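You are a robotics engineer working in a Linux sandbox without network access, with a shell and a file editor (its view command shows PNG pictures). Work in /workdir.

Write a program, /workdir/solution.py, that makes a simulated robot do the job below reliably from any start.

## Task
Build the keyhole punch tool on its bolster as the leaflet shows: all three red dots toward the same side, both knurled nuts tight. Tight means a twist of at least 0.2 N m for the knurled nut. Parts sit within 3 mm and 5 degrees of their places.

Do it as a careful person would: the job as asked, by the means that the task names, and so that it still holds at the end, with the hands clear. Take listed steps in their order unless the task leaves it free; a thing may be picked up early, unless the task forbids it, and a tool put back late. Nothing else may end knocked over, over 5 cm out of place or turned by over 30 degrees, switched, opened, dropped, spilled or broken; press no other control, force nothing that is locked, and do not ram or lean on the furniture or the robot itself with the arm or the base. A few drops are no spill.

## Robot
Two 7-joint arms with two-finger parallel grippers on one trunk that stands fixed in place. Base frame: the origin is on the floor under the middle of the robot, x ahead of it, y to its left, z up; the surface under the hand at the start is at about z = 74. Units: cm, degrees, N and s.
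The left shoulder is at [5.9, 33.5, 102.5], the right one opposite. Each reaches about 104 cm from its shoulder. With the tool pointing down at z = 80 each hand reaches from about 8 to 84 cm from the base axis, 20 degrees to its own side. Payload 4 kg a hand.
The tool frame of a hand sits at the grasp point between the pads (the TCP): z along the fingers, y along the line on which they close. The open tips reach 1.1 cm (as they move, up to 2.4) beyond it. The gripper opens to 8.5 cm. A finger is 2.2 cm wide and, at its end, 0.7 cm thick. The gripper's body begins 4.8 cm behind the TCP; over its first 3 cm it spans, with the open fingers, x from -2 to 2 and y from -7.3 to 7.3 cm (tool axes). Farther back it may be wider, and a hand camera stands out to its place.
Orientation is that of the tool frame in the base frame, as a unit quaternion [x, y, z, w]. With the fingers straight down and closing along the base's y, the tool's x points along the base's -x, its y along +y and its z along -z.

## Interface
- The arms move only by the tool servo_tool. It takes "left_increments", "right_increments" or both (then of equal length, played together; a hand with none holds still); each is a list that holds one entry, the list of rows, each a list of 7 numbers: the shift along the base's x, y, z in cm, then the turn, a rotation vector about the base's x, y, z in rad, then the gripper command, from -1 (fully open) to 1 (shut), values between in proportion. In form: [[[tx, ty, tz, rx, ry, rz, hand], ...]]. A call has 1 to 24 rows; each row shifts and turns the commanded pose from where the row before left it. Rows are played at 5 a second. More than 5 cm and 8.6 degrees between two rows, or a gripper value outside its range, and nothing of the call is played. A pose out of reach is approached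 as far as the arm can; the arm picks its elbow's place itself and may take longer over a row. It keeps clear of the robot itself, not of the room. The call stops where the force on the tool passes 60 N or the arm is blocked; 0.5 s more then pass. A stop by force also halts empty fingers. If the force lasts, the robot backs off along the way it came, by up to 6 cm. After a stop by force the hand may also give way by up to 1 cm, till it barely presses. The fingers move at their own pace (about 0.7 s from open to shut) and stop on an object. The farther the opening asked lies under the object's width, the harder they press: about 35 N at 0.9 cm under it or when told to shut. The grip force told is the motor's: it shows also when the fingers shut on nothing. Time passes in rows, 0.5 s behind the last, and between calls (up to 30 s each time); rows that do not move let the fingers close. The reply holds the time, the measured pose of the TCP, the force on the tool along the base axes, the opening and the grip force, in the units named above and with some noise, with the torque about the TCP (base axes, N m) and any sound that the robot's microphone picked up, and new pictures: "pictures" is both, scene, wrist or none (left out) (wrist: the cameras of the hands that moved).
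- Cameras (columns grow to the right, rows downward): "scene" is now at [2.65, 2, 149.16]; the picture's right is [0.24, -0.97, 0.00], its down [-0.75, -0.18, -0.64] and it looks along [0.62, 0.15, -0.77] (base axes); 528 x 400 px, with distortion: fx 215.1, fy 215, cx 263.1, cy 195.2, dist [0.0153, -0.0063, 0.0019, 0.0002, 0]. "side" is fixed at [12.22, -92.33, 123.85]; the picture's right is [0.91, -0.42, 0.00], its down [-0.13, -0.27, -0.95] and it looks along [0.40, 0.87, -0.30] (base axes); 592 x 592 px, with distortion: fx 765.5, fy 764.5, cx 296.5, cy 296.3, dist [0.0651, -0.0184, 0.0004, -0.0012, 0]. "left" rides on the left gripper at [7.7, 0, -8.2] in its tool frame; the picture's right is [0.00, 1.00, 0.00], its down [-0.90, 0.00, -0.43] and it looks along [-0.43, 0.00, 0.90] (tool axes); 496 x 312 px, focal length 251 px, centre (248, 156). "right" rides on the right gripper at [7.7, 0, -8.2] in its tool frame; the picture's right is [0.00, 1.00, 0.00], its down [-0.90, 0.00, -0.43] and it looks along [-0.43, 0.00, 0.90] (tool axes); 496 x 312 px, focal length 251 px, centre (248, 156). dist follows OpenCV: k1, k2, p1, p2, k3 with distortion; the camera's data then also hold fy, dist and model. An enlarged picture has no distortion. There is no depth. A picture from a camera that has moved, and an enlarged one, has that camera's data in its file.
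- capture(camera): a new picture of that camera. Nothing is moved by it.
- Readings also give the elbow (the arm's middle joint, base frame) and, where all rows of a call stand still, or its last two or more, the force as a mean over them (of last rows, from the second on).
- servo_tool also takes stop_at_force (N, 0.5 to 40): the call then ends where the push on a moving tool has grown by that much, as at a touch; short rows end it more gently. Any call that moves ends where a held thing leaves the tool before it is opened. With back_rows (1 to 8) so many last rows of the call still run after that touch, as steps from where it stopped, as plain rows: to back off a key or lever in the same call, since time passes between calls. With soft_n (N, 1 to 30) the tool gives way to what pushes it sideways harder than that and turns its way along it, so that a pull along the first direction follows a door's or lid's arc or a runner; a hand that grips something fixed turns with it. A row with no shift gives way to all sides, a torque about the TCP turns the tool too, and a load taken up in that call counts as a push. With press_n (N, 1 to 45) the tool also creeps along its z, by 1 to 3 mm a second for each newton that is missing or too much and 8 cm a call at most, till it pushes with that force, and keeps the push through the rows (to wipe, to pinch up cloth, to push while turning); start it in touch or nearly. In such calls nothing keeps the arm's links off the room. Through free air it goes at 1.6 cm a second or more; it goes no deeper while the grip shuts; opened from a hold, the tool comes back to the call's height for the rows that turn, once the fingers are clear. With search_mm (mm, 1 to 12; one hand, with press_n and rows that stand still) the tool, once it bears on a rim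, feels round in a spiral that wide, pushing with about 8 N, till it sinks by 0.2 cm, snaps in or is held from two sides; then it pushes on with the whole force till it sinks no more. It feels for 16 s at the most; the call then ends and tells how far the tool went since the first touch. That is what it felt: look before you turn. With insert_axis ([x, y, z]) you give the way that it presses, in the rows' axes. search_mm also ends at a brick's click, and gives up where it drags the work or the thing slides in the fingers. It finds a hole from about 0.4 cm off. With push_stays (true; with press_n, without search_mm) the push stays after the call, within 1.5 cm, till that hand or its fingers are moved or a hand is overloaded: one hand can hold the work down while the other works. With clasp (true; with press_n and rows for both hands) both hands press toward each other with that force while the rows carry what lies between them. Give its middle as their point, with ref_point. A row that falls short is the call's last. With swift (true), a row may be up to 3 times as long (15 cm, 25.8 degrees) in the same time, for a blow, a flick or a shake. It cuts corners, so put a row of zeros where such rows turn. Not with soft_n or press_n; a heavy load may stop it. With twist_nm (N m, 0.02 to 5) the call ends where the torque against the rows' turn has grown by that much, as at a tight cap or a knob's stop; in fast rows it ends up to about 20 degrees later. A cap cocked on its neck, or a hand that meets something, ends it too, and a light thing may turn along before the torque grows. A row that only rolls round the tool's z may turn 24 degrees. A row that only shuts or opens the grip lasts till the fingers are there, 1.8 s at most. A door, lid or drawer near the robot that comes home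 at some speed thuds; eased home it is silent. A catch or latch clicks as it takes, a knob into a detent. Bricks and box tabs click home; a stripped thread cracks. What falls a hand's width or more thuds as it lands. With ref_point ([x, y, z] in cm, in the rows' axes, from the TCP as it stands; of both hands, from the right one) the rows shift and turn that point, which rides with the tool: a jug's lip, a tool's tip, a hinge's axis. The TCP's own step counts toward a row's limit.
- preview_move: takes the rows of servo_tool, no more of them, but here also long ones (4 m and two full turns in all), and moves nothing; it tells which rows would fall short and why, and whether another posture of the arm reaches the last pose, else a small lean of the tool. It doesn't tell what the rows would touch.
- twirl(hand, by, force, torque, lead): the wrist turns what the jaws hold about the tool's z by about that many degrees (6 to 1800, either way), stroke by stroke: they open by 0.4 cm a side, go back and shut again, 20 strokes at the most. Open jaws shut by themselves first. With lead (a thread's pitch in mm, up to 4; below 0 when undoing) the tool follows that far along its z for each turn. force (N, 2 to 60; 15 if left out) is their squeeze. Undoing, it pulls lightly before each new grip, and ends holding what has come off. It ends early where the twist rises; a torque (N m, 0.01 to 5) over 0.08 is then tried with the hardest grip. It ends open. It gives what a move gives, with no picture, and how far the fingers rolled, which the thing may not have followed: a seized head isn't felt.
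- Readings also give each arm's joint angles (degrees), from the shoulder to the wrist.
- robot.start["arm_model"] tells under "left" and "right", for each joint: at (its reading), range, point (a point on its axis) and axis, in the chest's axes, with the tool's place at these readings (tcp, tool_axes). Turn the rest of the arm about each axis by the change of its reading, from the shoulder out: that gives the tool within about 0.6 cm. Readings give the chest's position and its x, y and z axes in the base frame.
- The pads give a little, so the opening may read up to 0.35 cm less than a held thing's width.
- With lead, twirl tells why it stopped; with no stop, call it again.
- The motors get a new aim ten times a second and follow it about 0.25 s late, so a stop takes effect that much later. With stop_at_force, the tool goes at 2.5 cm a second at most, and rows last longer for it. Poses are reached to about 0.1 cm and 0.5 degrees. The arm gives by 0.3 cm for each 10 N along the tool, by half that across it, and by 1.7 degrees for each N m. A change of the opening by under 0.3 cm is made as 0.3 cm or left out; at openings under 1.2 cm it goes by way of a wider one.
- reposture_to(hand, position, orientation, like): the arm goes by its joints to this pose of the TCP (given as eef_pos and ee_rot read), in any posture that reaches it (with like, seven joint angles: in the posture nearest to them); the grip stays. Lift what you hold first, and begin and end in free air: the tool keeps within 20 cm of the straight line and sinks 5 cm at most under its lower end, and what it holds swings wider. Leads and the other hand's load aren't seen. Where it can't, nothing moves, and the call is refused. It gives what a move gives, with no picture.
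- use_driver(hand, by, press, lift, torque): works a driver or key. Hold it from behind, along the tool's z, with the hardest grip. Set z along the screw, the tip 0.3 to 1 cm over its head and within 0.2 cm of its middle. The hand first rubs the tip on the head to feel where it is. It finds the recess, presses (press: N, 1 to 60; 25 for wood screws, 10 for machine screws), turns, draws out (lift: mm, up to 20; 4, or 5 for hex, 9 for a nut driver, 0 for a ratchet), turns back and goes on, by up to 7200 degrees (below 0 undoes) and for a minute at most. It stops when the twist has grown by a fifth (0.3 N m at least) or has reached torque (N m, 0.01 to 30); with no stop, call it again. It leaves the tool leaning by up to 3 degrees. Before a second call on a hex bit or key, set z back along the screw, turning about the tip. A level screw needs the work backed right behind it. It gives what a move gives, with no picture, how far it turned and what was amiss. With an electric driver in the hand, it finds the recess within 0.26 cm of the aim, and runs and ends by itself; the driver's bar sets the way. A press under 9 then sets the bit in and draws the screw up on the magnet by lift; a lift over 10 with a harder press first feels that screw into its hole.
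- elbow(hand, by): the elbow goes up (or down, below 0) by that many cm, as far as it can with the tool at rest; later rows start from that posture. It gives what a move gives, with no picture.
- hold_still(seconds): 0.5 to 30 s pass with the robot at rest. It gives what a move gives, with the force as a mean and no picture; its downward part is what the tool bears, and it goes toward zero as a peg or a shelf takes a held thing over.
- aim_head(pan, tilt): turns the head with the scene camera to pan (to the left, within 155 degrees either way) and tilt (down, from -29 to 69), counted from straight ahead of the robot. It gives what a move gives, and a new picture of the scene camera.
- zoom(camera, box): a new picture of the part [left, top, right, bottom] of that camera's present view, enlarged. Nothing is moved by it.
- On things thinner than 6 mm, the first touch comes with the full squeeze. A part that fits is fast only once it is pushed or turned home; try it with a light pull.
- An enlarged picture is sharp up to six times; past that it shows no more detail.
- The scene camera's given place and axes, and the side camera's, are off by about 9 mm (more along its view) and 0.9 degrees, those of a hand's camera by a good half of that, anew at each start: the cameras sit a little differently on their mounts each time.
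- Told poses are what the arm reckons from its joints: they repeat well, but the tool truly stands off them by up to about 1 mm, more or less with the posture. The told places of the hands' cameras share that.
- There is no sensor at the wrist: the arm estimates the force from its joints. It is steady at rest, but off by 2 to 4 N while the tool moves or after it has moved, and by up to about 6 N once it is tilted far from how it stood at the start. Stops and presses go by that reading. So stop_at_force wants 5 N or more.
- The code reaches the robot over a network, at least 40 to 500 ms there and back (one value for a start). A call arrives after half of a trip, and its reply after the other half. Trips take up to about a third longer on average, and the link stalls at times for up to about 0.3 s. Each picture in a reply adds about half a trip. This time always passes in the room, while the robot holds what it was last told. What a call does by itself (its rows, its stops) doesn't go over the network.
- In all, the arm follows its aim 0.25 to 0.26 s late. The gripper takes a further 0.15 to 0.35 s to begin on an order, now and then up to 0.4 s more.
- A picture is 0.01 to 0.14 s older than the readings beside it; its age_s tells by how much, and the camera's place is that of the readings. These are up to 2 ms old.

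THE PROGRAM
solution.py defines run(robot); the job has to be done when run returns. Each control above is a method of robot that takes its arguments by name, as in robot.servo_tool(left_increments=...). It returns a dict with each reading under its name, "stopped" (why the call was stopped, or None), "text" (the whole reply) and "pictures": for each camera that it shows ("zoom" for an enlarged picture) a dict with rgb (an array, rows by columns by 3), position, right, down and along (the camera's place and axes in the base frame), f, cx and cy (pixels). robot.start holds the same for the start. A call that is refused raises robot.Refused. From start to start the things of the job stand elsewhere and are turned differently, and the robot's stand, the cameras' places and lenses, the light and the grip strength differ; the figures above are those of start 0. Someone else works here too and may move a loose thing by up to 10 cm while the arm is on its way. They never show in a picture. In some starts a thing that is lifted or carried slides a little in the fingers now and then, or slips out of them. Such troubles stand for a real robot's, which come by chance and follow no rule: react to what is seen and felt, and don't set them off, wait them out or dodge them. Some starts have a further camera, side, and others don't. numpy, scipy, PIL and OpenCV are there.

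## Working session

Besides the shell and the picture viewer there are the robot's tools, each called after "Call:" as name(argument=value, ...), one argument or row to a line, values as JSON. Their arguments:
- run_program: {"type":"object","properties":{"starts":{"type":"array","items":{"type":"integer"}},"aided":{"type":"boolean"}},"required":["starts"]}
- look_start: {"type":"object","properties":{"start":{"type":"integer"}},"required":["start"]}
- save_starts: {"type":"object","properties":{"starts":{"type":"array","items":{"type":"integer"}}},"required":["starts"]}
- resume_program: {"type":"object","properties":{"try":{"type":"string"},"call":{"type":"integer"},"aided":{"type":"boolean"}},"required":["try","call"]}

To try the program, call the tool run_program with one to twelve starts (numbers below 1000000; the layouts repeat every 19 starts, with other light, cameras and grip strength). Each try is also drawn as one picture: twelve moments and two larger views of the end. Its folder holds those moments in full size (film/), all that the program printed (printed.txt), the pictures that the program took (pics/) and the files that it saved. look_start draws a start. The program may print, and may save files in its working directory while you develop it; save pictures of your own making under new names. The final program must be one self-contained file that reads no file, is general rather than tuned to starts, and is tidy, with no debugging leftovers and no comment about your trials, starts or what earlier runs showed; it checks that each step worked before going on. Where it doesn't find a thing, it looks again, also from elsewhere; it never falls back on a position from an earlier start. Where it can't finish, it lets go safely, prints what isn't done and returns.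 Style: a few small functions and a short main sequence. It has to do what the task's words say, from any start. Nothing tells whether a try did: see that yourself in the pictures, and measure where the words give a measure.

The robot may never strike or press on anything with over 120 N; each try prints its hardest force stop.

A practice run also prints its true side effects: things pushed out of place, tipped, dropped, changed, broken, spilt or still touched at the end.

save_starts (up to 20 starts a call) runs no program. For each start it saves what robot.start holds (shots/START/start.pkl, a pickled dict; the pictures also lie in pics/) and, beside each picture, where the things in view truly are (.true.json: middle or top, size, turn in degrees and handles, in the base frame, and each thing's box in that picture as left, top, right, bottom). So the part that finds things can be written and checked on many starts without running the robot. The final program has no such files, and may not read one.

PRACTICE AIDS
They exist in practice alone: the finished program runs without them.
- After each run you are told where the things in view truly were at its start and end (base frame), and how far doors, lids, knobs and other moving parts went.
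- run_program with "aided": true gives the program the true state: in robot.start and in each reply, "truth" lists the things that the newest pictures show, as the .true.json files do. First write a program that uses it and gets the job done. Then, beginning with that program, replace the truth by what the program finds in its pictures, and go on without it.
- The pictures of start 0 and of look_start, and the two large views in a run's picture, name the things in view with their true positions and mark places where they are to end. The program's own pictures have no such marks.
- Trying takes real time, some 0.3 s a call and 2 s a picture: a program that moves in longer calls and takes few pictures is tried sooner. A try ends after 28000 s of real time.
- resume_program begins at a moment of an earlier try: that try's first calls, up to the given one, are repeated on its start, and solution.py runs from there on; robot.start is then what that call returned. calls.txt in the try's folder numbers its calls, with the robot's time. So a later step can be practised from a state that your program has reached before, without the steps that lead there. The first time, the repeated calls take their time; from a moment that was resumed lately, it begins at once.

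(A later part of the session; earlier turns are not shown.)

```bash
cd /workdir; cat src/c_*.py src/d_*.py
```

```text
# ---------------------------------------------------------------- seeing

LEVEL = (1, 1, 0.05, 0.2, 0.2, 5)  # how far a guess may be off, in shift and turn, for a part that rests level
ASKEW = (1, 1, 1, 12, 12, 12)      # the same for a part that may lean on something
FAIR, SURE = 0.38, 0.55            # the shares of its edges at which a part seems to be there, and surely is


def slopes(image, blur):
    smooth = cv2.GaussianBlur(image, (0, 0), blur)
    return cv2.Sobel(smooth, cv2.CV_32F, 1, 0, scale=1 / 8), cv2.Sobel(smooth, cv2.CV_32F, 0, 1, scale=1 / 8)


def sample(image, pixels):
    return cv2.remap(image, pixels.astype(np.float32), None, cv2.INTER_LINEAR, borderMode=cv2.BORDER_REPLICATE)


class View:
    """A picture with its camera's pose, as told and as corrected, and what may stand in its way."""

    def __init__(self, picture, told, error, blinds=(), shrink=1):
        self.told, self.pose, self.blinds = told, told @ error, list(blinds)
        image = picture["rgb"].astype(np.float32) / 255
        image = cv2.resize(image, None, fx=1 / shrink, fy=1 / shrink, interpolation=cv2.INTER_AREA)
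        self.focal, self.centre = picture["f"] / shrink, np.array([picture["cx"], picture["cy"]]) / shrink - 0.5
        self.lab = cv2.cvtColor(image, cv2.COLOR_RGB2Lab) * np.float32([1, 1.5, 1.5])
        self.size = np.array(self.lab.shape[1::-1])
        self.slopes = slopes(self.lab, 0.9)
        self.grain = max(0.12, np.percentile(np.hypot(*map(length, self.slopes)), 30))
        self.explained = np.zeros(self.lab.shape[:2], np.uint8)  # where edges are known to belong to other things

    @property
    def eye(self):
        return self.pose[:3, 3]

    def project(self, points, camera=None):
        local = apply(inverse(self.pose if camera is None else camera), points)
        return local[..., :2] / np.maximum(local[..., 2:], 1e-3) * self.focal + self.centre

    def margin(self, pixels):
        return np.minimum(pixels, self.size - 1 - pixels).min(-1)

    def scale(self, point):
        """Pixels per cm at this point."""
        return self.focal / max(1.0, apply(inverse(self.pose), point)[2])

    def sees(self, points, others=()):
        seen = self.margin(self.project(points)) > 3
        for thing in self.blinds + list(others):
            seen[seen] = ~hidden(points[seen], self.eye, thing.kind.solids, thing.pose, 0.04)
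        return seen

    def colours(self, points):
        return sample(self.lab, self.project(points)[None])[0] / (1, 1.5, 1.5)


def outline(kind, pose, eye, gap):
    """The model's edges that face the eye, in the model's frame."""
    local = apply(inverse(pose), eye)
    edges = np.vstack([shape.edges(local, gap) for shape in kind.solids + kind.marks])
    return edges[~hidden(edges[:, :3], local, kind.solids, np.eye(4), -0.01)]


def explain(view, things):
    """Marks the edges of these things in the view, so that they are not taken for those of another."""
    for thing in things:
        points = apply(thing.pose, outline(thing.kind, thing.pose, view.eye, 0.08)[:, :3])
        for point in points[view.sees(points, [other for other in things if other is not thing])]:
            cv2.circle(view.explained, np.rint(view.project(point)).astype(int), int(1.5 + 0.08 * view.scale(point)), 1, -1)


def edge_map(views, centre, cells, cell):
    """The edges seen on a level plane, as complex numbers at twice their normal's angle."""
    steps = (np.arange(cells) - cells // 2) * cell
    grid = centre + np.stack([*np.meshgrid(steps, steps), np.zeros((cells, cells))], -1)
    edges, best = np.zeros((cells, cells), np.complex64), np.full((cells, cells), 2.0)
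    for view in views:
        pixels = view.project(grid)
        margin = view.margin(pixels)
        if not (margin > best).any():
            continue
        span = max(1.0, view.scale(centre) * cell)
        gx, gy = slopes(sample(cv2.GaussianBlur(view.lab, (0, 0), 0.4 * span), pixels), 0.9)
        slope = (gx + 1j * gy) * (sample(view.explained, pixels) == 0)[..., None]
        value = (slope ** 2).sum(-1) / ((abs(slope) ** 2).sum(-1) + (2.5 * view.grain) ** 2)
        edges[margin > best] = value[margin > best]
        best = np.maximum(best, margin)
    return edges


def scan(views, kind, pose, radius, turns, cell, count=1):
    """The likeliest poses of a part that is shifted by up to radius and turned by up to turns from pose."""
    eye = views[0].eye
    middle = apply(pose, kind.middle)
    level = np.median(apply(pose, [kind.face * Z] if upright(pose) else outline(kind, pose, eye, cell)[:, :3])[:, 2])
    centre = np.array([*middle[:2], level])
    band = 1.5 * cell * (eye[2] - level) / radius
    cells = cv2.getOptimalDFTSize(int(2 * (radius + kind.radius + min(band, kind.height) + 0.5) / cell)
                                  + int((not upright(pose)) * kind.height / cell))
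    spectrum = fft.fft2(edge_map(views, centre, cells, cell))
    period = kind.period if abs(pose[2, 2]) > 0.9 else 360
    turns = min(turns, period / 2)
    extent = length((apply(pose, kind.hull) - centre)[:, :2]).max()
    half = int(np.radians(turns) * extent / cell / 2 + 0.5)
    poses = [shift(*centre) @ turn(Z, angle) @ shift(*-centre) @ pose
             for angle in np.arange(-half, half + 1) * turns / (half + 0.5)]
    best, which = np.full((cells, cells), -1.0, np.float32), np.zeros((cells, cells), int)
    for index, turned in enumerate(poses):
        edges = outline(kind, turned, eye, cell)
        edges = edges[abs(apply(turned, edges[:, :3])[:, 2] - level) < band]
        rays = apply(turned, [edges[:, :3], edges[:, :3] + 0.01 * edges[:, 3:]]) - eye
        spots, ahead = ((eye + rays * (level - eye[2]) / rays[..., 2:] - centre) / cell) @ [1, 1j, 0]
        stencil = np.zeros((cells, cells), np.complex64)
        np.add.at(stencil, (np.rint(spots.imag).astype(int) % cells, np.rint(spots.real).astype(int) % cells),
                  -np.exp(2j * np.angle(ahead - spots)) / max(1, len(spots)))
        match = fft.ifft2(spectrum * fft.fft2(stencil).conj()).real
        which[match > best] = index
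        best = np.maximum(best, match)
    rows, columns = np.nonzero(best == ndimage.maximum_filter(best, 7))
    offsets = (np.stack([columns, rows], 1) - cells // 2) * cell
    order = [i for i in np.argsort(-best[rows, columns]) if abs(offsets[i]).max() <= radius]
    return [shift(*offsets[i]) @ poses[which[rows[i], columns[i]]] for i in order[:count]]


class Trace:
    """The edges of a picture that lie within reach (pixels) of each visible point of a model's outline."""

    def __init__(self, view, camera, kind, pose, others, reach):
        self.view = view
        pose = view.pose @ inverse(camera) @ pose
        edges = outline(kind, pose, view.eye, max(3 / view.scale(pose[:3, 3]), kind.radius / 50))
        self.in_frame = (view.margin(view.project(apply(pose, edges[:, :3]))) > 0).sum()
        edges = edges[view.sees(apply(pose, edges[:, :3]), others)]
        columns, rows = np.rint(view.project(apply(pose, edges[:, :3]))).astype(int).T
        edges = edges[view.explained[rows, columns] == 0]
        self.points = edges[:, :3]
        self.pixels = view.project(apply(pose, self.points))
        along = unit(view.project(apply(pose, self.points + 0.01 * edges[:, 3:])) - self.pixels)
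        self.normals = along[:, ::-1] * (1, -1)
        steps = np.arange(-reach - 1.0, reach + 2.0)
        strength = np.zeros((len(edges), len(steps)))
        if len(edges):
            gx, gy = (sample(g, self.pixels[:, None] + steps[:, None] * self.normals[:, None]) for g in view.slopes)
            across, lengthwise = (length(gx * d[:, :1, None] + gy * d[:, 1:, None]) for d in (self.normals, along))
            strength = np.sqrt(np.maximum(across ** 2 - 2 * lengthwise ** 2, 0)) / view.grain
        a, b, c = strength[:, :-2], strength[:, 1:-1], strength[:, 2:]
        self.offsets = steps[1:-1] + np.clip(0.5 * (a - c) / np.minimum(a - 2 * b + c, -1e-6), -0.5, 0.5)
        self.strength = b * ((b >= a) & (b > c))

    def moved(self, camera, pose):
        return ((self.view.project(apply(pose, self.points), camera) - self.pixels) * self.normals).sum(1)


def fit(sights, spread, reaches=(6, 3), others=(), least=0.0):
    """Finds the step, expected within spread, for which the models of sights(step) lie best on the pictures.

    sights gives (view, camera pose, kind, pose) for each. Also returns the share of the visible edges that
    were found, which is cut down if less than the share least of them is visible.
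    """
    spread = np.asarray(spread, float)
    step, found = np.zeros(len(spread)), 0.0
    for reach in reaches:
        traces = [Trace(*sight, others, reach) for sight in sights(step)]
        offsets, strength = (np.vstack([getattr(t, name) for t in traces]) for name in ("offsets", "strength"))
        if len(offsets) < 12:
            return step, 0.0
        effect = np.array([np.concatenate([t.moved(s[1], s[3]) for t, s in zip(traces, sights(step + probe))])
                           for probe in 1e-4 * np.eye(len(step))]).T / 1e-4
        change, rows = np.zeros(len(step)), np.arange(len(offsets))
        trust = strength ** 2 / (strength ** 2 + 6)
        worth = np.concatenate([np.full(len(t.points), 15 / max(30, len(t.points))) for t in traces])
        for slack in np.geomspace(0.8 * reach, 1.2, 8):
            closeness = 1 / (1 + ((offsets - (effect @ change)[:, None]) / slack) ** 2)
            chosen = rows, np.argmax(trust * strength ** 0.3 * closeness, 1)
            weight = (trust * closeness ** 2)[chosen] * worth
            normal = effect.T @ (effect * weight[:, None]) + np.diag(spread ** -2)
            change = np.linalg.solve(normal, effect.T @ (weight * offsets[chosen]) - step / spread ** 2)
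        step = step + change
        found = (trust * closeness)[chosen].sum() / max(len(offsets), least * sum(t.in_frame for t in traces))
    return step, found


def refine(views, kind, pose, spread, reaches=(6, 3), others=(), pivot=None):
    """Fits one part's pose. spread gives the likely shifts and turns in the frame pivot."""
    pivot = shift(*apply(pose, kind.middle)) if pivot is None else pivot
    rest = inverse(pivot) @ pose
    step, found = fit(lambda s: [(v, v.pose, kind, pivot @ nudge(s) @ rest) for v in views],
                      spread, reaches, others, 0.3)
    return pivot @ nudge(step) @ rest, found


def colour_at(views, points, others=()):
    """The typical colour (L, a, b) of those points that are in sight, or None."""
    shown = [(view, points[view.sees(points, others)]) for view in views]
    colours = [view.colours(seen) for view, seen in shown if len(seen)]
    return np.median(np.vstack(colours), 0) if colours else None


def dot_agrees(views, kind, pose, others=()):
    """From 0 to 1, how well the red dot agrees with the pose: it has to be redder than the place opposite."""
    spot = np.array([[0, 0, 0], [0.1, 0, 0], [-0.1, 0, 0], [0, 0.1, 0], [0, -0.1, 0]])
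    facing = [view for view in views if unit(apply(inverse(pose), view.eye) - kind.face * Z)[2] > 0.15]
    here, there = (colour_at(facing, apply(pose, spot + (0, y, kind.face)), others) for y in (kind.dot, -kind.dot))
    if here is None:
        return 0.3 if there is not None and there[1] > 12 else 0.9
    return np.interp(here[1] - (0 if there is None else there[1]), [-10, 3, 12], [0.3, 0.45, 1])


def colour_fits(views, kind, pose, others):
    hull = apply(pose, kind.hull)
    top = hull[abs(hull[:, 2] - apply(pose, kind.face * Z)[2]) < 0.4] if upright(pose) else hull
    colour = colour_at(views, top + 0.3 * (top.mean(0) - top), others)
    low, high = {"grey": (-20, 8.5), "brass": (14, 99), "blue": (-99, -8)}[kind.colour]
    return colour is not None and low < colour[2] < high


def amid_wood(views, kind, pose, others):
    ring = Rod(2 * (kind.radius if upright(pose) else kind.size) + 1, 0, 0).edges(Z, 0.3)[:, :3]
    foot = np.r_[apply(pose, kind.middle)[:2], apply(pose, kind.hull)[:, 2].min()]
    colour = colour_at(views, foot + ring, [*others, Thing(kind, pose)])
    return colour is None or colour[2] > 4


def rough_matches(views, kind, rest, radius, window=20.0):
    """Poses within radius of the pose rest in which the part might be, sought window by window."""
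    cell = max(np.clip(0.08 * np.sqrt(kind.radius), 0.1, 0.3), 0.9 / views[0].scale(rest[:3, 3]))
    count = int(np.ceil(radius / window))
    window, poses = radius / count, []
    for x, y in itertools.product(np.linspace(window - radius, radius - window, count), repeat=2):
        top = apply(shift(x, y) @ rest, kind.face * Z)
        near = [view for view in views if view.margin(view.project(top)) > -0.8 * window * view.scale(top)]
        if near:
            poses += scan(near, kind, shift(x, y) @ rest, window + 0.1, 180, cell, 3 + int(window / kind.radius / 5))
    return [way for pose in poses for way in both_ways(kind, pose)] if upright(rest) else poses


def judge(views, kind, pose, others, reaches=(5, 3), spread=LEVEL):
    """Fits a part that rests near pose. Returns its pose and, from 0 to 1, how well its edges and its dot agree."""
    pose, share = refine(views, kind, pose, spread, reaches, others)
    return pose, share * (dot_agrees(views, kind, pose, others) if kind.dot else 1)


def best_of(matches):
    return max(matches, key=lambda match: match[1])

# ---------------------------------------------------------------- arms

DOWN = turn(Y, 180)
CAMERA_MOUNT = shift(7.68, 0, -8.12) @ turn(Y, -25.47) @ turn(Z, 90)
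FULL_OPENING = 8.54
UPPER_ARM, FOREARM, WRIST_BACK = 42.1, 31.4, 31.0
ARM_REACH = 72.0
ELBOW_UP = [-5, 10, 0, 85, 0, 85, 0]


class Stuck(Exception):
    """The job cannot be finished."""


class Trouble(Stuck):
    """A step did not work out, and may be tried again."""


def tip_reach(opening):
    """How far the finger tips stand out beyond the TCP."""
    return np.interp(opening, [0, 1.3, 2.6, 4.3, 5.6, 7, 8.5], [2.36, 2.39, 2.34, 2.18, 1.96, 1.62, 1.08])


@lru_cache(maxsize=None)
def gripper(opening, whole=True):
    """The model of a whole hand with its camera, or of its fingers alone, in the tool frame."""
    tip = tip_reach(opening)
    sections = (2.2, 0, 0.75, tip - 3.8, tip), (1.6, 0.75, 1.4, tip - 3.8, tip - 0.55), (3.9, -0.4, 3.8, -4.8, tip - 3.8)
    fingers = [Box(wide, outer - inner, back, front, 0, side * (opening + inner + outer) / 2)
               for side in BOTH for wide, inner, outer, back, front in sections]
    body = [Box(4, 14.6, -7.8, -4.8), Rod(9, -31, -7.8), Box(16.6, 4, -12.5, -7.4, 2.5)]
    return Kind("hand", fingers + body * whole, [], 0, 360)


def zoom_box(picture_size, pixels):
    """The box, of the picture's shape and within it, that holds the pixels."""
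    low, high = np.clip([pixels.min(0), pixels.max(0)], 0, picture_size)
    half = picture_size / 2 * np.clip(((high - low) / picture_size).max(), 1 / 6, 0.98)
    middle = np.clip((low + high) / 2, half + 1, picture_size - half - 1)
    return np.r_[middle - half, middle + half].tolist()


def told_camera(picture):
    axes = np.transpose([picture["right"], picture["down"], picture["along"]])
    return frame(Rotation.from_matrix(axes).as_matrix(), picture["position"])


def wrist_of(pose):
    return pose[:3, 3] - WRIST_BACK * pose[:3, 2]


def lean_and_yaw(pose):
    """Splits a tool pose into its lean from the plumb line, as a rotation vector, and its turn about it."""
    axis = np.cross(-Z, pose[:3, 2])
    lean = unit(axis) * np.degrees(np.arctan2(length(axis), -pose[2, 2]))
    return lean, bearing(-(turn(lean, -1) @ pose)[:3, 0])


def eased(rows):
    """Shares of a way of so many rows at full speed, with a soft start and end."""
    count = int(np.ceil(rows)) + 2
    speed = np.minimum(1, np.minimum(np.arange(count) + 1, np.arange(count)[::-1] + 0.5) / 2.5)
    if speed.sum() < rows:
        return eased(rows + 1)
    return np.cumsum(speed) / speed.sum()


def line(start, goal, pace=2.5):
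    """Poses on the straight way to a near goal, up to pace cm apart."""
    way, spin = (goal - start)[:3, 3], rotation_between(start, goal)
    return [frame((turn(spin, share) @ start)[:3, :3], start[:3, 3] + share * way)
            for share in eased(max(length(way) / pace, length(spin) / 8))]


class Arm:
    def __init__(self, robot, side):
        self.robot, self.side = robot, side
        model = robot.start["arm_model"][side]
        self.shoulder = np.add(robot.start["chest position"], model["point"][1])
        self.roll_sense = np.sign(np.dot(model["axis"][-1], model["tool_axes"][2]))
        self.lens = View(robot.start["pictures"][side], np.eye(4), np.eye(4))
        self.camera_error = np.eye(4)
        self.read(robot.start)
        self.aim, self.opening = self.pose, FULL_OPENING
        self.load = None  # what the fingers hold, as a thing in the tool frame

    def read(self, reply):
        axes = Rotation.from_quat(reply[self.side + "_ee_rot"]).as_matrix()
        self.pose = frame(axes, reply[self.side + "_eef_pos"])
        self.force = np.array(reply[self.side + "_contact_force"])
        self.torque = np.array(reply[self.side + "_ft_torque"])
        self.width = reply[self.side + "_grip_width"]
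        self.joints = reply[self.side + "_joint angles"]

    def roll(self, pose):
        """The wrist's turn for this pose; it cannot pass through 0 or 360."""
        return (lean_and_yaw(pose)[1] - bearing(wrist_of(pose) - self.shoulder)) % 360

    def bend(self, pose):
        """The angle between the forearm and the tool for this pose, with the elbow up."""
        out = wrist_of(pose) - self.shoulder
        drop = np.arccos((FOREARM ** 2 + out @ out - UPPER_ARM ** 2) / (2 * FOREARM * length(out)))
        forearm = apply(turn(unit(np.array([-out[1], out[0], 0])), np.degrees(drop)), unit(out))
        return np.degrees(np.arccos(min(1, forearm @ pose[:3, 2])))

    def play(self, poses, **options):
        """Leads the tool through the poses; tells whether it was stopped on the way."""
        grip = float(np.clip(1 - 2 * self.opening / FULL_OPENING, -1, 1))
        for first in range(0, len(poses), 24):
            way = [self.aim] + poses[first:first + 24]
            rows = [[*(b - a)[:3, 3].tolist(), *np.radians(rotation_between(a, b)).tolist(), grip]
                    for a, b in zip(way, way[1:])]
            reply = self.robot.servo_tool(**{self.side + "_increments": [rows]}, **options)
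            self.read(reply)
            self.aim = way[-1]
            stopped = reply["stopped"] or "out of reach" in reply["text"]
            if stopped or "press_n" in options:
                self.aim = self.pose
            if self.load and (self.width < self.opening + 0.25 or "left the tool" in str(stopped)):
                name, self.load = self.load.kind.name, None
                raise Trouble(f"the {name} slipped out of the fingers")
            if stopped:
                return True
        return False

    def move(self, goal, pace=2.5, **options):
        return self.play(line(self.aim, goal, pace) + [goal] * 2, **options)

    def grip(self, opening):
        self.opening = opening
        self.play([self.aim] * 3)

    def look(self, points, margin=0.5):
        """An enlarged picture of the points from this hand's camera."""
        around = np.vstack([points + margin * way for way in (X, -X, Y, -Y)])
        pixels = self.lens.project(around, self.pose @ CAMERA_MOUNT @ self.camera_error)
        picture = self.robot.zoom(camera=self.side, box=zoom_box(self.lens.size, pixels))["pictures"]["zoom"]
        self.aim = self.pose = frame((told_camera(picture) @ inverse(CAMERA_MOUNT))[:3, :3], self.pose[:3, 3])
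        hand = Thing(gripper(round(self.width + 0.1, 1), False), self.pose)
        return View(picture, self.pose @ CAMERA_MOUNT, self.camera_error, [hand], 1 + (picture["f"] > 800))

    def sweep(self, start, goal):
        """Poses from start to goal: the wrist goes straight and rolls the way round that its joint allows."""
        a, b = (np.r_[wrist_of(p)[:2], p[2, 3], lean_and_yaw(p)[0], self.roll(p)] for p in (start, goal))
        swing = wrapped(bearing(b[:3] - self.shoulder) - bearing(a[:3] - self.shoulder))
        angle = abs(b[6] - a[6] + swing) + 0.5 * abs(swing) + length(b[3:6] - a[3:6])
        poses = []
        for share in eased(max(length((goal - start)[:3, 3]) / 4, angle / 8)):
            now = a + share * (b - a)
            pose = turn(now[3:6], 1) @ turn(Z, now[6] + bearing(now[:3] - self.shoulder)) @ DOWN
            poses.append(shift(*(now[:2] + WRIST_BACK * pose[:2, 2]), now[2]) @ pose)
        return poses

    def rest_pose(self, roll):
        out = np.sign(self.shoulder[1]) * 5
        return shift(*self.shoulder[:2], BENCH + 37) @ turn(Z, out) @ shift(38) @ turn(Z, roll) @ DOWN

    def unwind(self):
        """Goes to rest beside the bench's work area, elbow up and wrist in the middle of its range."""
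        rest = self.rest_pose(180)
        with suppress(self.robot.Refused):
            self.read(self.robot.reposture_to(hand=self.side, position=rest[:3, 3].tolist(), like=ELBOW_UP,
                                              orientation=Rotation.from_matrix(rest[:3, :3]).as_quat().tolist()))
            self.aim = rest
```

```bash
cd /workdir; cat src/e_*.py src/f_*.py
```

```text
# ---------------------------------------------------------------- planning

TILTS = (0, 7.5, 15, 22.5, 30, 36, 45, 54)
HANDY = np.array([50, 0])  # where both hands work with ease


@dataclass
class Goal:
    """Where a part is to be set, how far it slides in to get there, and the thing that takes it."""
    pose: np.ndarray
    depth: float = 0.0
    base: Thing = None
    seat: Seat = None


@dataclass
class Plan:
    """How a part is moved: the tool's pose on the part, and the part's poses before and after."""
    cost: float
    arm: Arm
    width: float
    opening: float
    grasp: np.ndarray
    start: np.ndarray
    goal: Goal


def gaps(kind, pose, things):
    """How far a body stays from the bench and from each thing near it."""
    hull = apply(pose, kind.hull)
    found = [hull[:, 2].min() - BENCH]
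    for thing in things:
        if length(hull - thing.place).min() < np.hypot(thing.kind.radius, thing.kind.height) + 3:
            found.append(min(gap_to(hull, thing.kind.solids, thing.pose).min(),
                             gap_to(apply(thing.pose, thing.kind.hull), kind.solids, pose).min()))
    return np.array(found)


def strain(arm, pose, rise):
    """How awkward this tool pose, and the way up from it, is for the arm; infinite if out of reach."""
    if -pose[2, 2] < np.cos(np.radians(56)):
        return np.inf
    stretch = [length(wrist_of(above(pose, height)) - arm.shoulder) for height in (0, rise)]
    lean, roll = length(lean_and_yaw(pose)[0]), abs(arm.roll(pose) - 180)
    off_bench = wrist_of(pose)[0] < 24 or abs(wrist_of(pose)[1]) > max(45, abs(pose[1, 3]) + 2)
    if max(stretch) > ARM_REACH or min(stretch) < 27 or roll > 155 or off_bench or arm.bend(above(pose, rise)) > 104:
        return np.inf
    return lean / 10 + (roll / 150) ** 2 + max(0, max(stretch) - 68) / 5


def crowding(pose, opening, things):
    """How close the hand comes to other things in this pose; infinite if it would touch one."""
    room = gaps(gripper(opening), pose, things)
    return 4 * (np.maximum(0, 0.8 - room) ** 2).sum() if room.min() > 0.04 else np.inf


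def alike(kind, pose):
    """The poses in which the part looks and serves the same."""
    return [pose @ turn(Z, angle) for angle in range(0, 360, kind.period or 15)]


def grasp_pose(tips, tilt, width):
    """The tool's pose on the part. Tilted about their closing line, the fingers take it with their lower corners."""
    side = np.sign(tilt)
    corner = tips @ DOWN @ shift(-side * max(0, 1.1 - abs(tilt) / 30))
    return corner @ turn(Y, tilt) @ shift(1.1 * side, 0, -tip_reach(width))


def easiest(arm, kind, grasp, opening, goals, things):
    """The cost of the goal that, in one of its turns, is easiest with this grasp, and that goal."""
    options = [replace(goal, pose=pose) for goal in goals for pose in alike(kind, goal.pose)]
    best = np.inf, None
    for cost, goal in sorted(((strain(arm, g.pose @ grasp, max(8, g.depth + 5)), g) for g in options), key=FIRST):
        if cost >= best[0]:
            break
        best = min(best, (cost + crowding(goal.pose @ grasp, opening, things), goal), key=FIRST)
    return best


def plan_move(arms, kind, start, goals, things, tilts=TILTS):
    """The easiest way for one hand to bring a part from start to one of the goals, or None."""
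    flips = (0,) if kind.period == ROUND and abs(start[2, 2]) > 0.9 else (0, 180)
    usual = holds(kind, start)
    for (ways, finger_room), tilt in itertools.product(((usual, 1.0), (spare_holds(kind, usual), 0.5)), tilts):
        plans = []
        for arm, way, flip, lean in itertools.product(arms, ways, flips, {-tilt, tilt}):
            grasp = grasp_pose(way.tips @ turn(Z, flip), lean, way.width)
            opening = min(way.width + finger_room, FULL_OPENING)
            taking, begin = easiest(arm, kind, grasp, opening, [Goal(start)], things)
            leaving, end = easiest(arm, kind, grasp, opening, goals if begin else [], things)
            if end:
                plans.append(Plan(taking + leaving + 3 * (way.width + 1 - opening), arm, way.width, opening, grasp, begin.pose, end))
        if plans:
            return min(plans, key=lambda plan: plan.cost)
    return None


def plan_pick(arms, kind, pose, things, tilts=TILTS):
    return plan_move(arms, kind, pose, [Goal(pose)], things, tilts)


def way_out(arms, part, things):
    """A shift along the bench that brings the part into the open and, if any does, to where it can be gripped."""
    def cramped(way):
        rooms = np.concatenate([gaps(part.kind, shift(*(share * way + 0.3 * Z)) @ part.pose, things)
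                                for share in np.linspace(0.15, 1, 6)])
        return (np.maximum(0, 3 - rooms) ** 2 + 50 * (rooms < 0)).sum() + 2 * length((part.place + way)[:2] - HANDY)

    rolls = part.kind.period == ROUND and abs(part.pose[2, 2]) < 0.7
    ways = [way for stroke in ([1.5] if rolls else [4, 8])
            for way in sorted((stroke * turn(Z, heading)[:3, 0] for heading in range(0, 360, 20)), key=cramped)[:4]]
    return next((way for way in ways if plan_pick(arms, part.kind, shift(*way) @ part.pose, things)), ways[0])


def plan_drag(arms, part, way, things):
    """The cost, the arm and the tool's pose for drawing the part that way under the shut finger tips."""
    plumb = apply(part.pose, holds(part.kind, part.pose)[0].tips[:3, 3]) + np.outer(np.arange(6, 0, -0.05), Z)
    top = plumb[np.argmin(np.maximum(0, gap_to(plumb, part.kind.solids, part.pose)))]
    options = []
    for arm, tilt, yaw, ahead in itertools.product(arms, range(-30, 31, 10), range(0, 360, 30), (0, 0.5)):
        tool = grasp_pose(shift(*(top + ahead * unit(way))) @ turn(Z, yaw), tilt, 0)
        cost = sum(strain(arm, pose, 6) + crowding(pose, 0, things) for pose in (tool, shift(*way) @ tool))
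        options.append((cost + ahead, arm, tool))
    return min(options, key=FIRST)


def route(arm, goal, things):
    """Tool poses up to goal, high enough for the hand and its load to pass over everything."""
    bodies = [Thing(gripper(round(max(arm.opening, arm.width), 1)), np.eye(4))] + [arm.load] * bool(arm.load)
    for height in np.arange(BENCH + 10, BENCH + 36, 1.5):
        up, over = (above(pose, max(0, height - pose[2, 3])) for pose in (arm.aim, goal))
        way = arm.sweep(up, over)
        rooms = (gaps(body.kind, pose @ body.pose, things) for pose in way for body in bodies)
        if all(room[0] > 6.5 and room.min() > 1.8 for room in rooms):
            break
    return line(arm.aim, up) + way + line(over, goal) + [goal] * 2


def travel(arm, goal, things):
    """Brings the tool to goal; if its joints hold it up, the arm starts afresh from its resting posture."""
    if arm.play(route(arm, goal, things)):
        log('HELD UP')  # DEV
        arm.move(above(arm.aim, max(0, BENCH + 30 - arm.aim[2, 3])))
        arm.unwind()
        if arm.play(route(arm, goal, things)):
            raise Trouble("the arm was held up on its way")
    if abs(arm.joints[2]) > 35:
        arm.read(arm.robot.elbow(hand=arm.side, by=20))
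        arm.play([arm.aim] * 2)


# ---------------------------------------------------------------- finding things

BENCH_GRID = np.stack(np.meshgrid(np.arange(28, 98, 0.3), np.arange(-54, 54, 0.3), BENCH + 1.5), -1)[:, :, 0]


class Cell:
    """The robot and what is known about the things on the bench."""

    def __init__(self, robot):
        self.robot = robot
        self.arms = [Arm(robot, "left"), Arm(robot, "right")]
        self.head_error = np.eye(4)
        self.bolster = self.tray = None
        self.first_look = None  # the bench's colours before anything was moved
        self.last_had = None    # the spot on the bench over which a part was last lost
        self.finds = []         # where searches have ended
        self.things = []
        self.tight = False

    def besides(self, part):
        return [thing for thing in self.things if thing is not part]

    def near(self, spot, radius):
        return [thing for thing in self.things if length((thing.place - spot)[:2]) < radius + 2 * thing.kind.size]

    def loose(self):
        return [thing for thing in self.things if thing.kind in HOLDS and not thing.seat]

    def missing(self, kind):
        return sum(seat.kind is kind for seat in STEPS) - sum(thing.kind is kind for thing in self.things)

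    def forget(self, part, pose):
        """Gives up the part's place; it was last had at this pose."""
        self.things.remove(part)
        self.last_had = np.r_[pose[:2, 3], BENCH + 1.5]

    def free_seats(self):
        return [seat for seat in STEPS if not any(thing.seat is seat for thing in self.things)]

    def goal(self, seat):
        base = next((thing for thing in self.things if thing.kind is PUNCH_PLATE and thing.seat), self.bolster)
        return Goal(self.bolster.pose @ shift(seat.x, 0, seat.z), seat.depth, base, seat)


def make_way(cell, arm=None):
    """Sends all arms but this one to rest."""
    for other in cell.arms:
        if other is not arm and length((other.aim - other.rest_pose(180))[:3, 3]) > 3:
            travel(other, other.rest_pose(180), cell.things)


def overview(cell):
    """The head camera's whole view, and enlarged views that together cover the bench."""
    make_way(cell)
    picture = cell.robot.aim_head(pan=0, tilt=50)["pictures"]["scene"]
    whole, tiles = View(picture, told_camera(picture), cell.head_error), []
    for x, y in itertools.product((42, 80), (-40, 0, 40)):
        box = zoom_box(whole.size, whole.project([(x, y + side * 25, BENCH + 1) for side in BOTH]))
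        picture = cell.robot.zoom(camera="scene", box=box)["pictures"]["zoom"]
        tiles.append(View(picture, told_camera(picture), cell.head_error))
    return whole, tiles


def yellowness(tiles):
    """How yellow the bench looks at each point of its grid."""
    pixels = [view.project(BENCH_GRID) for view in tiles]
    margins = np.array([view.margin(p) for view, p in zip(tiles, pixels)])
    colours = [sample(cv2.GaussianBlur(view.lab, (0, 0), 1.5), p)[..., 2] for view, p in zip(tiles, pixels)]
    return np.where(margins.max(0) > 0, np.choose(margins.argmax(0), colours), np.nan)


def find_fixture(views, kind, rest, radius):
    pose, share = best_of(judge(views, kind, pose, [], (8, 5, 3), (1, 1, 1, 1, 1, 5))
                          for pose in rough_matches(views, kind, rest, radius))
    if share < 0.25:
        raise Trouble(f"the {kind.name} is not to be seen")
    eye = views[0].eye
    place = eye + (pose[:3, 3] - eye) * (BENCH - eye[2]) / (pose[2, 3] - eye[2])
    return Thing(kind, shift(*place) @ turn(Z, bearing(pose[:3, 0])))


def find_leaflet(view, bolster):
    """The sloping board behind the bolster."""
    guesses = (shift(*bolster.place) @ shift(x, y) @ turn(Z, -90) @ turn(X, LEAFLET_SLOPE)
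               for x in range(14, 36, 4) for y in range(-16, 17, 4))
    face = Kind("page", [], [replace(LEAFLET.solids[0], z0=LEAFLET.face)], LEAFLET.face, 360)
    face.radius = LEAFLET.radius
    return Thing(LEAFLET, best_of(refine([view], face, pose, [4, 4, 0.3, 0.5, 0.5, 4], (8, 5, 3)) for pose in guesses)[0])


def calibrate_head(cell, views):
    """Corrects the head camera's pose by the bolster, which the hands have measured."""
    true = cell.bolster.pose
    seen = refine(views, BOLSTER, scan(views, BOLSTER, true, 6, 4, 0.2)[0], [1, 1, 1.5, 1, 1, 5], (8, 5, 3))[0]
    view, points, spread = views[0], BOLSTER.hull[::15], np.array([0.6, 0.6, 1, 0.6, 0.6, 0.6])
    step = least_squares(lambda s: np.r_[s / spread, np.ravel(
        view.project(apply(true, points), view.told @ nudge(s)) - view.project(apply(seen, points)))], np.zeros(6)).x
    cell.head_error = nudge(step)


def calibrate_hand(cell, arm):
    """Finds how the hand's camera sits on its mount, and the bolster's exact pose, from views all round."""
    bolster = cell.bolster
    out = (bolster.place - arm.shoulder) * (1, 1, 0)
    spot = shift(*bolster.place) @ turn(Z, bearing(out)) @ shift(-max(0, length(out) - 67))
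    views, seen = [], []
    for aside, height, roll in ((7, 22, 180), (0, 16, 60), (0, 16, 180), (0, 16, 300), (-7, 22, 180)):
        travel(arm, spot @ shift(0, aside, height) @ turn(Z, roll) @ DOWN, cell.things)
        view = arm.look(apply(bolster.pose, BOLSTER.hull), 2.5)
        pose = scan([view], BOLSTER, bolster.pose, 5, 6, 0.12)[0]
        pose, share = refine([view], BOLSTER, pose, [1, 1, 1, 1, 1, 3], (10, 6, 3), pivot=above(pose, BOLSTER.face))
        if share > 0.45:
            views.append(view)
            seen.append(apply(inverse(view.pose) @ pose, BOLSTER.hull[::15]))
    if len(views) < 3:
        raise Trouble("the hand's camera does not show the bolster")
    spread = np.array([0.5, 0.5, 0.5, 0.6, 0.6, 0.6, 3, 3, 0.01, 0.02, 0.02, 3])
    step = least_squares(lambda s: np.r_[0.2 * s / spread, np.ravel(
        [apply(v.told @ nudge(s[:6]), points) - apply(bolster.pose @ nudge(s[6:]), BOLSTER.hull[::15])
         for v, points in zip(views, seen)])], np.zeros(12)).x
    step += fit(lambda s: [(v, v.told @ nudge((step + s)[:6]), BOLSTER, bolster.pose @ nudge((step + s)[6:]))
                           for v in views], spread, (5, 3))[0]
    arm.camera_error, bolster.pose = nudge(step[:6]), bolster.pose @ nudge(step[6:])
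    for view in views:
        view.pose = view.told @ arm.camera_error
    bolster.pose = max(bolster.pose, bolster.pose @ turn(Z, 180),
                       key=lambda pose: sum(dot_agrees([view], BOLSTER, pose) == 1 for view in views))
    log('calib', arm.side, len(views), step, bolster.place, bearing(bolster.pose[:3, 0]))  # DEV


def sockets(cell, kind, things):
    """The holes of the tray in which the part can stand, as far as the things leave them free."""
    holes = [way for x, y in TRAY_HOLES.get(kind, []) for way in both_ways(kind, cell.tray.pose @ shift(x, y, 0.3))]
    others = [thing for thing in things if thing is not cell.tray]
    return [Goal(hole, TRAY.face - 0.3, cell.tray) for hole in holes if all(gaps(kind, hole, others)[1:] > 0.5)]


def overlaps(kind, pose, things):
    """Whether the part would reach well into one of the things, with its edges or with its core."""
    core = np.outer((0.4, 1, 1.6), kind.middle)
    depths = -gap_to(core, kind.solids, np.eye(4))
    return gaps(kind, pose, things).min() < -0.45 or any(
        any(gap_to(apply(pose, core), thing.kind.solids, thing.pose) < depths - 0.45) for thing in things)


def plausible(cell, views, kind, pose):
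    """Whether a part could stand there: clear of the other things, and on the bench, the tray or the bolster."""
    if not colour_fits(views, kind, pose, cell.things) or overlaps(kind, pose, cell.things):
        return False
    if pose[2, 3] > BENCH + 1:
        return any(gap_to(pose[:3, 3] - Z, base.kind.solids, base.pose) < 0 for base in (cell.tray, cell.bolster))
    return amid_wood(views, kind, pose, cell.things)


def matches(cell, views, kind):
    """Where a part of this kind is seen, best match first."""
    rests = [(shift(58, 0, BENCH), 54, 1), (above(cell.tray.pose, TRAY.face), 12, 1 if kind.height < 3.5 else 0.8),
             (above(cell.bolster.pose, BOLSTER.face), 12, 0.7)]
    found, window = [], 3.6 if kind.height > 4 * kind.radius else 18
    for rest, radius, likelihood in rests:
        for pose in rough_matches(views, kind, rest, radius, window):
            if plausible(cell, views, kind, pose):
                pose, share = judge(views, kind, pose, cell.things)
                found.append((pose, share * likelihood))
    holes = sockets(cell, kind, cell.things) + [cell.goal(s) for s in STEPS if s.kind is PILLAR and kind is ROUND_PUNCH]
    for hole in holes:
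        pose, share = judge(views, kind, hole.pose, cell.things, spread=(0.2, 0.2, 0.05, 0.5, 0.5, 1))
        found.append((pose, share * (1.5 if kind is PILLAR else 1)))
    return sorted(found, key=lambda match: -match[1])


def take_stock(cell, views):
    """Finds the parts that the head camera shows."""
    for kind in (PILLAR, SPRING, KEY_DIE, NUT, ROUND_DIE, PUNCH_PLATE, STRIPPER, SHANK_PLATE, GUIDE, KEY_PUNCH, ROUND_PUNCH):
        for pose, share in matches(cell, views, kind):
            top = apply(pose, (kind.face - 0.3) * Z)
            if cell.missing(kind) and share > 0.42 and all(gap_to(top, t.kind.solids, t.pose) > 0.4 for t in cell.things):
                cell.things.append(Thing(kind, pose))
                log('found', kind.name, pose[:3, 3], round(bearing(pose[:3, 0])), round(share, 2))  # DEV


def survey(cell):
    """Finds the fixed things, calibrates the cameras on the bolster and finds the parts."""
    for arm in cell.arms:
        arm.unwind()
    whole, tiles = overview(cell)
    cell.bolster = find_fixture(tiles, BOLSTER, shift(58, 0, BENCH), 35)
    cell.things = [cell.bolster, find_leaflet(whole, cell.bolster)]
    for arm in cell.arms:
        make_way(cell, arm)
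        calibrate_hand(cell, arm)
    calibrate_head(cell, tiles)
    whole, tiles = overview(cell)
    cell.tray = find_fixture(tiles, TRAY, shift(58, 0, BENCH), 50)
    cell.things = [cell.bolster, cell.tray, find_leaflet(whole, cell.bolster)]
    take_stock(cell, tiles)
    cell.first_look, cell.last_had = yellowness(tiles), cell.bolster.place + 1.5 * Z
```

```bash
cd /workdir; cat src/g_*.py; cat dev/log.py dev/slip.py
```

```text
# ---------------------------------------------------------------- searching for a part that has gone


def strays(cell, kind):
    """The spots at which the head camera sees something of the part's colour that was not there at first."""
    tiles = overview(cell)[1]
    sign = 1 if kind.colour == "brass" else -1
    now, first = sign * yellowness(tiles), sign * cell.first_look
    change = np.nan_to_num(now - np.maximum(first, np.nanmedian(first)))
    for thing in cell.besides(cell.tray):
        change.flat[hidden(BENCH_GRID.reshape(-1, 3), tiles[0].eye, thing.kind.solids, thing.pose, 0.4)] = 0
    change = ndimage.gaussian_filter(np.maximum(change, 0), 1.5)
    peaks = (change == ndimage.maximum_filter(change, 41)) & (change > 2.5)
    log('strays', BENCH_GRID[peaks][:, :2].round().tolist(), change[peaks])  # DEV
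    return BENCH_GRID[peaks][np.argsort(-change[peaks])[:4]]


def likely_spots(cell, kind):
    """Where to look: where the part was last had, then where the bench has changed, then all over it."""
    yield cell.last_had
    yield from strays(cell, kind)
    yield from sorted(BENCH_GRID[20::45, 25::45].reshape(-1, 3), key=lambda spot: length(spot - cell.last_had))


def look_round(cell, spot, radius, rolls):
    """Views of the spot from several sides, by the hand that is nearer to it."""
    arm = min(cell.arms, key=lambda arm: length(spot - arm.shoulder))
    make_way(cell, arm)
    arm.opening = FULL_OPENING
    out, height, views = (spot - arm.shoulder)[:2], radius + 5, []
    lean = np.degrees(np.arcsin(np.clip((length(out) - 62) / (WRIST_BACK + height), 0, 0.7)))
    for roll in rolls:
        lowest = shift(*spot) @ turn(Z, bearing(out)) @ turn(Y, -lean) @ shift(z=height) @ turn(Z, roll) @ DOWN
        for pose in (above(lowest, rise) for rise in range(0, 12, 2)):
            if strain(arm, pose, 0) < np.inf and gaps(gripper(FULL_OPENING), pose, cell.things).min() > 2:
                travel(arm, pose, cell.things)
                views.append(arm.look(spot[None], radius + 1))
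                break
    return views


def lying_guesses(cell, views, kind, spot, radius):
    """The likeliest poses near the spot in which the part rests, any side up, on the bench or on other things."""
    floors = {BENCH} | {round(t.place[2] + t.kind.face, 1) for t in cell.things if t.kind.radius > 5 and upright(t.pose)
                        and t.kind.solids[0].side_gap(apply(inverse(t.pose), spot)) < radius + kind.size}
    ways = tipped(kind, (0, 45, *kind.tumbles) if kind.tumbles else (0,))
    near, rated = cell.near(spot, radius + kind.size + 4), []
    for view, way, floor in itertools.product(views, ways, floors):
        rated += [(judge([view], kind, pose, near, (6,), ASKEW)[1], pose, unit(view.eye - pose[:3, 3]))
                  for pose in rough_matches([view], kind, resting(kind, way, [*spot[:2], floor]), radius, 4)
                  if gaps(kind, pose, near).min() > -1.3]
    return [shift(*nearer * ray) @ pose for _, pose, ray in sorted(rated, key=FIRST)[-14:] for nearer in (-1.2, 0, 1.2)]


def lodged_guesses(kind, hollow):
    """The poses in which the part is wholly or partly in a seat or socket, or cocked in its mouth."""
    mouth = above(hollow.pose, hollow.depth - 0.6)
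    poses = [above(hollow.pose, height) for height in np.arange(0, hollow.depth + 0.5, 0.6)]
    poses += [turned_over(kind, mouth, turn(Z, side)[:3, 0], angle)
              for side in range(0, 360, 45) for angle in (30, 55) if kind.size < 2.3]
    return [way for pose in poses for way in both_ways(kind, pose)]


def odds(views, kind, pose, near, hollows):
    """How likely the part is to be in this pose, by the room and the support that it has there and by its colour."""
    offsets = [apply(inverse(hollow.pose) @ pose, kind.middle) - kind.middle for hollow in hollows]
    lodged = any(length(offset[:2]) < 0.7 and offset[2] > -0.25 - THREAD * (kind is NUT) for offset in offsets)
    if not lodged and overlaps(kind, pose, near):
        return 0.0
    floats = gaps(kind, pose, [thing for thing in near if thing.kind is not LEAFLET]).min() > 0.45
    if floats or not colour_fits(views, kind, pose, near):
        return 0.65
    return 1.2 if kind.colour == "grey" and kind.radius < 5 and amid_wood(views, kind, pose, ()) else 1.0


def right_way_up(views, kind, pose, others):
    """Of the pose and its twins, which are turned over but look much the same, the one that explains most edges."""
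    def evidence(match):
        return (match[1] - FAIR) * sum(len(outline(kind, match[0], view.eye, 0.1)) for view in views)

    twins = [pose] + [turned_over(kind, pose, axis, 180) for axis in (X, Y, Z)]
    return max((judge(views, kind, twin, others) for twin in twins), key=evidence)


def inspect(cell, kind, spot, radius, rolls):
    """How the part might lie within radius of the spot, best match first. Its neighbours are measured anew."""
    views = look_round(cell, spot, radius + kind.size, rolls)
    if len(views) < 2:
        return []
    near, found = cell.near(spot, radius + kind.size + 4), []
    for part in set(near) & set(cell.loose()):
        pose, share = judge(views, part.kind, part.pose, cell.besides(part), (12, 6, 3))
        part.pose = pose if share > 0.6 else part.pose
    for view in views:
        explain(view, near)
    hollows = sockets(cell, kind, cell.things) + [cell.goal(seat) for seat in cell.free_seats() if seat.kind is kind]
    hollows = [hollow for hollow in hollows if abs(hollow.pose[:3, 3] - spot)[:2].max() < radius + 1]
    guesses = lying_guesses(cell, views, kind, spot, radius) + sum((lodged_guesses(kind, h) for h in hollows), [])
    for guess, (spread, likelihood) in itertools.product(guesses, ((LEVEL, 1), (ASKEW, 0.93))):
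        pose, share = judge(views, kind, guess, near, (12, 6, 3), spread)
        found.append((pose, share * likelihood * odds(views, kind, pose, near, hollows)))
    found.sort(key=lambda match: -match[1])
    if found and 180 in kind.tumbles:
        found[0] = right_way_up(views, kind, found[0][0], near)[0], found[0][1]
    if found: log('inspect', spot, radius, len(views), *[f'{apply(p, kind.middle).round(1)}{p[2, :3].round(2)} {s:.2f}' for p, s in found[:1] + [m for m in found if m[0][2, 2] * found[0][0][2, 2] < -.5 or m[0][:3, 2] @ found[0][0][:3, 2] < .7 or length((m[0] - found[0][0])[:3, 3]) > 2][:1]])  # DEV
    for view in views: snap(f'insp{radius}', view, [(kind, found[0][0] if found else shift(*spot))], near, spot)  # DEV
    return found


def search(cell, kind):
    """Looks for a part with the hands' cameras, first widely, then closely at what resembles it.

    A poor match, or one that has led nowhere before, is only believed once the likelier spots showed nothing better.
    """
    tried, best = [], (None, 0)
    for count, spot in enumerate(likely_spots(cell, kind)):
        for guess, likeness in inspect(cell, kind, spot, 8, (110, 250)):
            middle = apply(guess, kind.middle)
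            if likeness > max(FAIR, best[1] - 0.12) and all(length(middle - other) > 1.5 for other in tried):
                tried.append(middle)
                doubt = 0.8 ** max(0, sum(length(middle - other) < 0.7 for other in cell.finds) - 1)
                closer = inspect(cell, kind, middle, 2, (300, 180, 60))
                best = best_of([best] + [(pose, share * doubt) for pose, share in closer])
        if best[1] > max(FAIR + 0.02, SURE - 0.05 * count):
            log('FOUND', kind.name, apply(best[0], kind.middle), best[0][:3, 2], round(best[1], 2), truth_of(kind))  # DEV
            cell.finds.append(apply(best[0], kind.middle))
            return Thing(kind, best[0])
    raise Stuck(f"a {kind.name} is not to be found")

# ---- DEV
import pickle,time,re
np.set_printoptions(precision=2,suppress=True,linewidth=200)
LOGF=open('log.txt','w')
def log(*a): print(*a,file=LOGF,flush=True)
class Spy:
    def __init__(s,r): s._r=r; s.start=r.start; s.Refused=r.Refused; s.n=0; s.truth=None; s.last=None; SPY[0]=s
    def __getattr__(s,name):
        f=getattr(s._r,name)
        def g(**k):
            s.n+=1
            try: r=f(**k)
            except s.Refused as e: log(f'  #{s.n} {name} REFUSED {e}'); raise
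            s.last=r
            if r.get('truth'): s.truth=r['truth']
            side=k.get('hand') or ('left' if 'left_increments' in k else 'right' if 'right_increments' in k else None)
            if side and side+'_eef_pos' in r:
                o={a:(np.round(b,2).tolist() if not isinstance(b,str) else b) for a,b in k.items() if 'incre' not in a and a not in('hand','position','orientation','like')}
                extra=' | '.join(l for l in r['text'].split('\n') if l.strip() and not re.match(r'(time|left_|right_|chest|head pan|(left|right) joints allow)',l)); extra=re.sub('; the commanded pose[^|]*','',extra).replace('the force on the tool changed by as much as was asked','FORCE')
                log(f"  #{s.n} t{r['time']:.0f} {name[:5]} {side[0]}{len(k.get(side+'_increments',[[]])[0])} {o or ''} p{r[side+'_eef_pos']} F{r[side+'_contact_force']} T{r[side+'_ft_torque']} w{r[side+'_grip_width']} {extra[:400]}")
            return r
        return g
def rgb(v): return (np.clip(cv2.cvtColor(v.lab/np.float32([1,1.5,1.5]),cv2.COLOR_Lab2BGR),0,1)*255).astype(np.uint8)
def draw(v,items,k=1,others=(),blind=True):
    im=cv2.resize(rgb(v),None,fx=k,fy=k)
    for kind,pose in items:
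        P=apply(pose,outline(kind,pose,v.eye,5/v.scale(pose[:3,3]))[:,:3])
        if blind: P=P[v.sees(P,others)]
        for a in v.project(P):
            if abs(a).max()<5000: cv2.circle(im,tuple(np.round((a+.5)*k-.5).astype(int).tolist()),0,(0,255,0),-1)
    return im
SN=[0]
def snap(name,v,items,others=(),*extra):
    SN[0]+=1; cv2.imwrite(f'v{SN[0]:03d}_{name}.jpg',draw(v,items,496//v.size[0],others)); log(f'   [v{SN[0]:03d} call {SPY[0].n}]')
    with open('views.pkl','ab') as f: pickle.dump(dict(n=SN[0],name=name,call=v.call,pose=v.pose,told=v.told,items=[(k.name,p) for k,p in items],others=[(t.kind.name,t.pose) for t in others],fingers=[(2*abs(b.kind.solids[0].y)-.75,b.pose) for b in v.blinds],extra=extra),f)
SPY=[None]
def save(cell):
    pickle.dump(([(t.kind.name,t.pose,STEPS.index(t.seat) if t.seat else None) for t in cell.things],[a.camera_error for a in cell.arms],cell.head_error,None if cell.first_look is None else cell.first_look.astype(np.float16),cell.last_had),open(f'state{cell.robot.n}.pkl','wb'))
def restore(cell,path):
    T,ce,cell.head_error,fl,cell.last_had=pickle.load(open(path,'rb')); cell.first_look=fl.astype(np.float32)
    cell.things=[Thing(K[n],p,None if s is None else STEPS[s]) for n,p,s in T]; cell.bolster,cell.tray=cell.things[:2]
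    for a,e in zip(cell.arms,ce): a.camera_error=e
from contextlib import contextmanager
@contextmanager
def logged(cell):
    try: yield
    except Stuck as e: log('TROUBLE',e,f'cpu{time.process_time():.0f}'); raise
    finally: save(cell)
def prepare(cell): cell.robot.cell=cell
def final(cell):
    if not cell.bolster: return
    p=cell.robot.capture(camera='scene')['pictures']['scene']; v=View(p,told_camera(p),cell.head_error)
    p=cell.robot.zoom(camera='scene',box=zoom_box(v.size,v.project(cell.bolster.place[None]+5*Z)))['pictures']['zoom']; cv2.imwrite('final.png',p['rgb'][...,::-1])
    import resource; log('END',f'cpu{time.process_time():.0f} mem',resource.getrusage(0).ru_maxrss>>10,'tight',cell.tight)
K={k.name:k for k in [*HOLDS,BOLSTER,TRAY,LEAFLET]}
def resumed(robot,s):
    st=pickle.load(open(f'/workdir/shots/{s}/start.pkl','rb')); r=Spy(robot); r.start={**st,**{k:v for k,v in robot.start.items() if k not in('pictures','arm_model')}}; return r
_vi=View.__init__
def _vinit(s,*a,**k): _vi(s,*a,**k); s.call=SPY[0].n
View.__init__=_vinit
def truth_of(kind): return [(t['centre'],t['tilt'],t['yaw']) for t in (SPY[0].truth or []) if t['name']==kind.name]

# fake slips during carries
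_transfer=transfer
RNG=[None]; FAKE=dict(at=None,count=0,seen=set())
def transfer(cell,part,plan):
    if RNG[0] is None: RNG[0]=np.random.default_rng(int(abs(cell.arms[0].camera_error[0,3])*1e6))
    FAKE['at']=RNG[0].uniform(.1,.95) if plan.goal.seat and plan.goal.seat not in FAKE['seen'] and RNG[0].uniform()<.3 and FAKE['count']<6 else None
    FAKE['seen'].add(plan.goal.seat)
    try: _transfer(cell,part,plan)
    finally: FAKE['at']=None
_travel=travel
def travel(arm,goal,things):
    if arm.load and FAKE['at']:
        way=route(arm,goal,things); n=max(2,int(FAKE['at']*(len(way)-4))); FAKE['at']=None; FAKE['count']+=1
        first=max(0,n-18); arm.play(way[:first]) if first else None
        P=[arm.aim]+way[first:n+4]; g=lambda o:float(np.clip(1-2*o/FULL_OPENING,-1,1))
        rows=[[*(b-a)[:3,3].tolist(),*np.radians(rotation_between(a,b)).tolist(),g(arm.opening if i<len(P)-5 else arm.width+.6)] for i,(a,b) in enumerate(zip(P,P[1:]))]
        arm.read(arm.robot.servo_tool(**{arm.side+'_increments':[rows]})); arm.aim=arm.pose
        log('FAKE',arm.load.kind.name,(arm.pose@arm.load.pose)[:3,3])
        arm.play([arm.aim]*3)
    _travel(arm,goal,things)
_advance=advance; DRAGGED=[0]; DRAG_RATE=.35
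def advance(cell,seat):
    if cell.missing(seat.kind) and FAKE['count']>DRAGGED[0]:
        DRAGGED[0]=FAKE['count']; part=search(cell,seat.kind); cell.things.append(part)
        if RNG[0].uniform()<DRAG_RATE and not(upright(part.pose) and part.kind in TRAY_HOLES) and length((part.place-cell.goal(seat).pose[:3,3])[:2])>2: return drag(cell,part)
    _advance(cell,seat)
```

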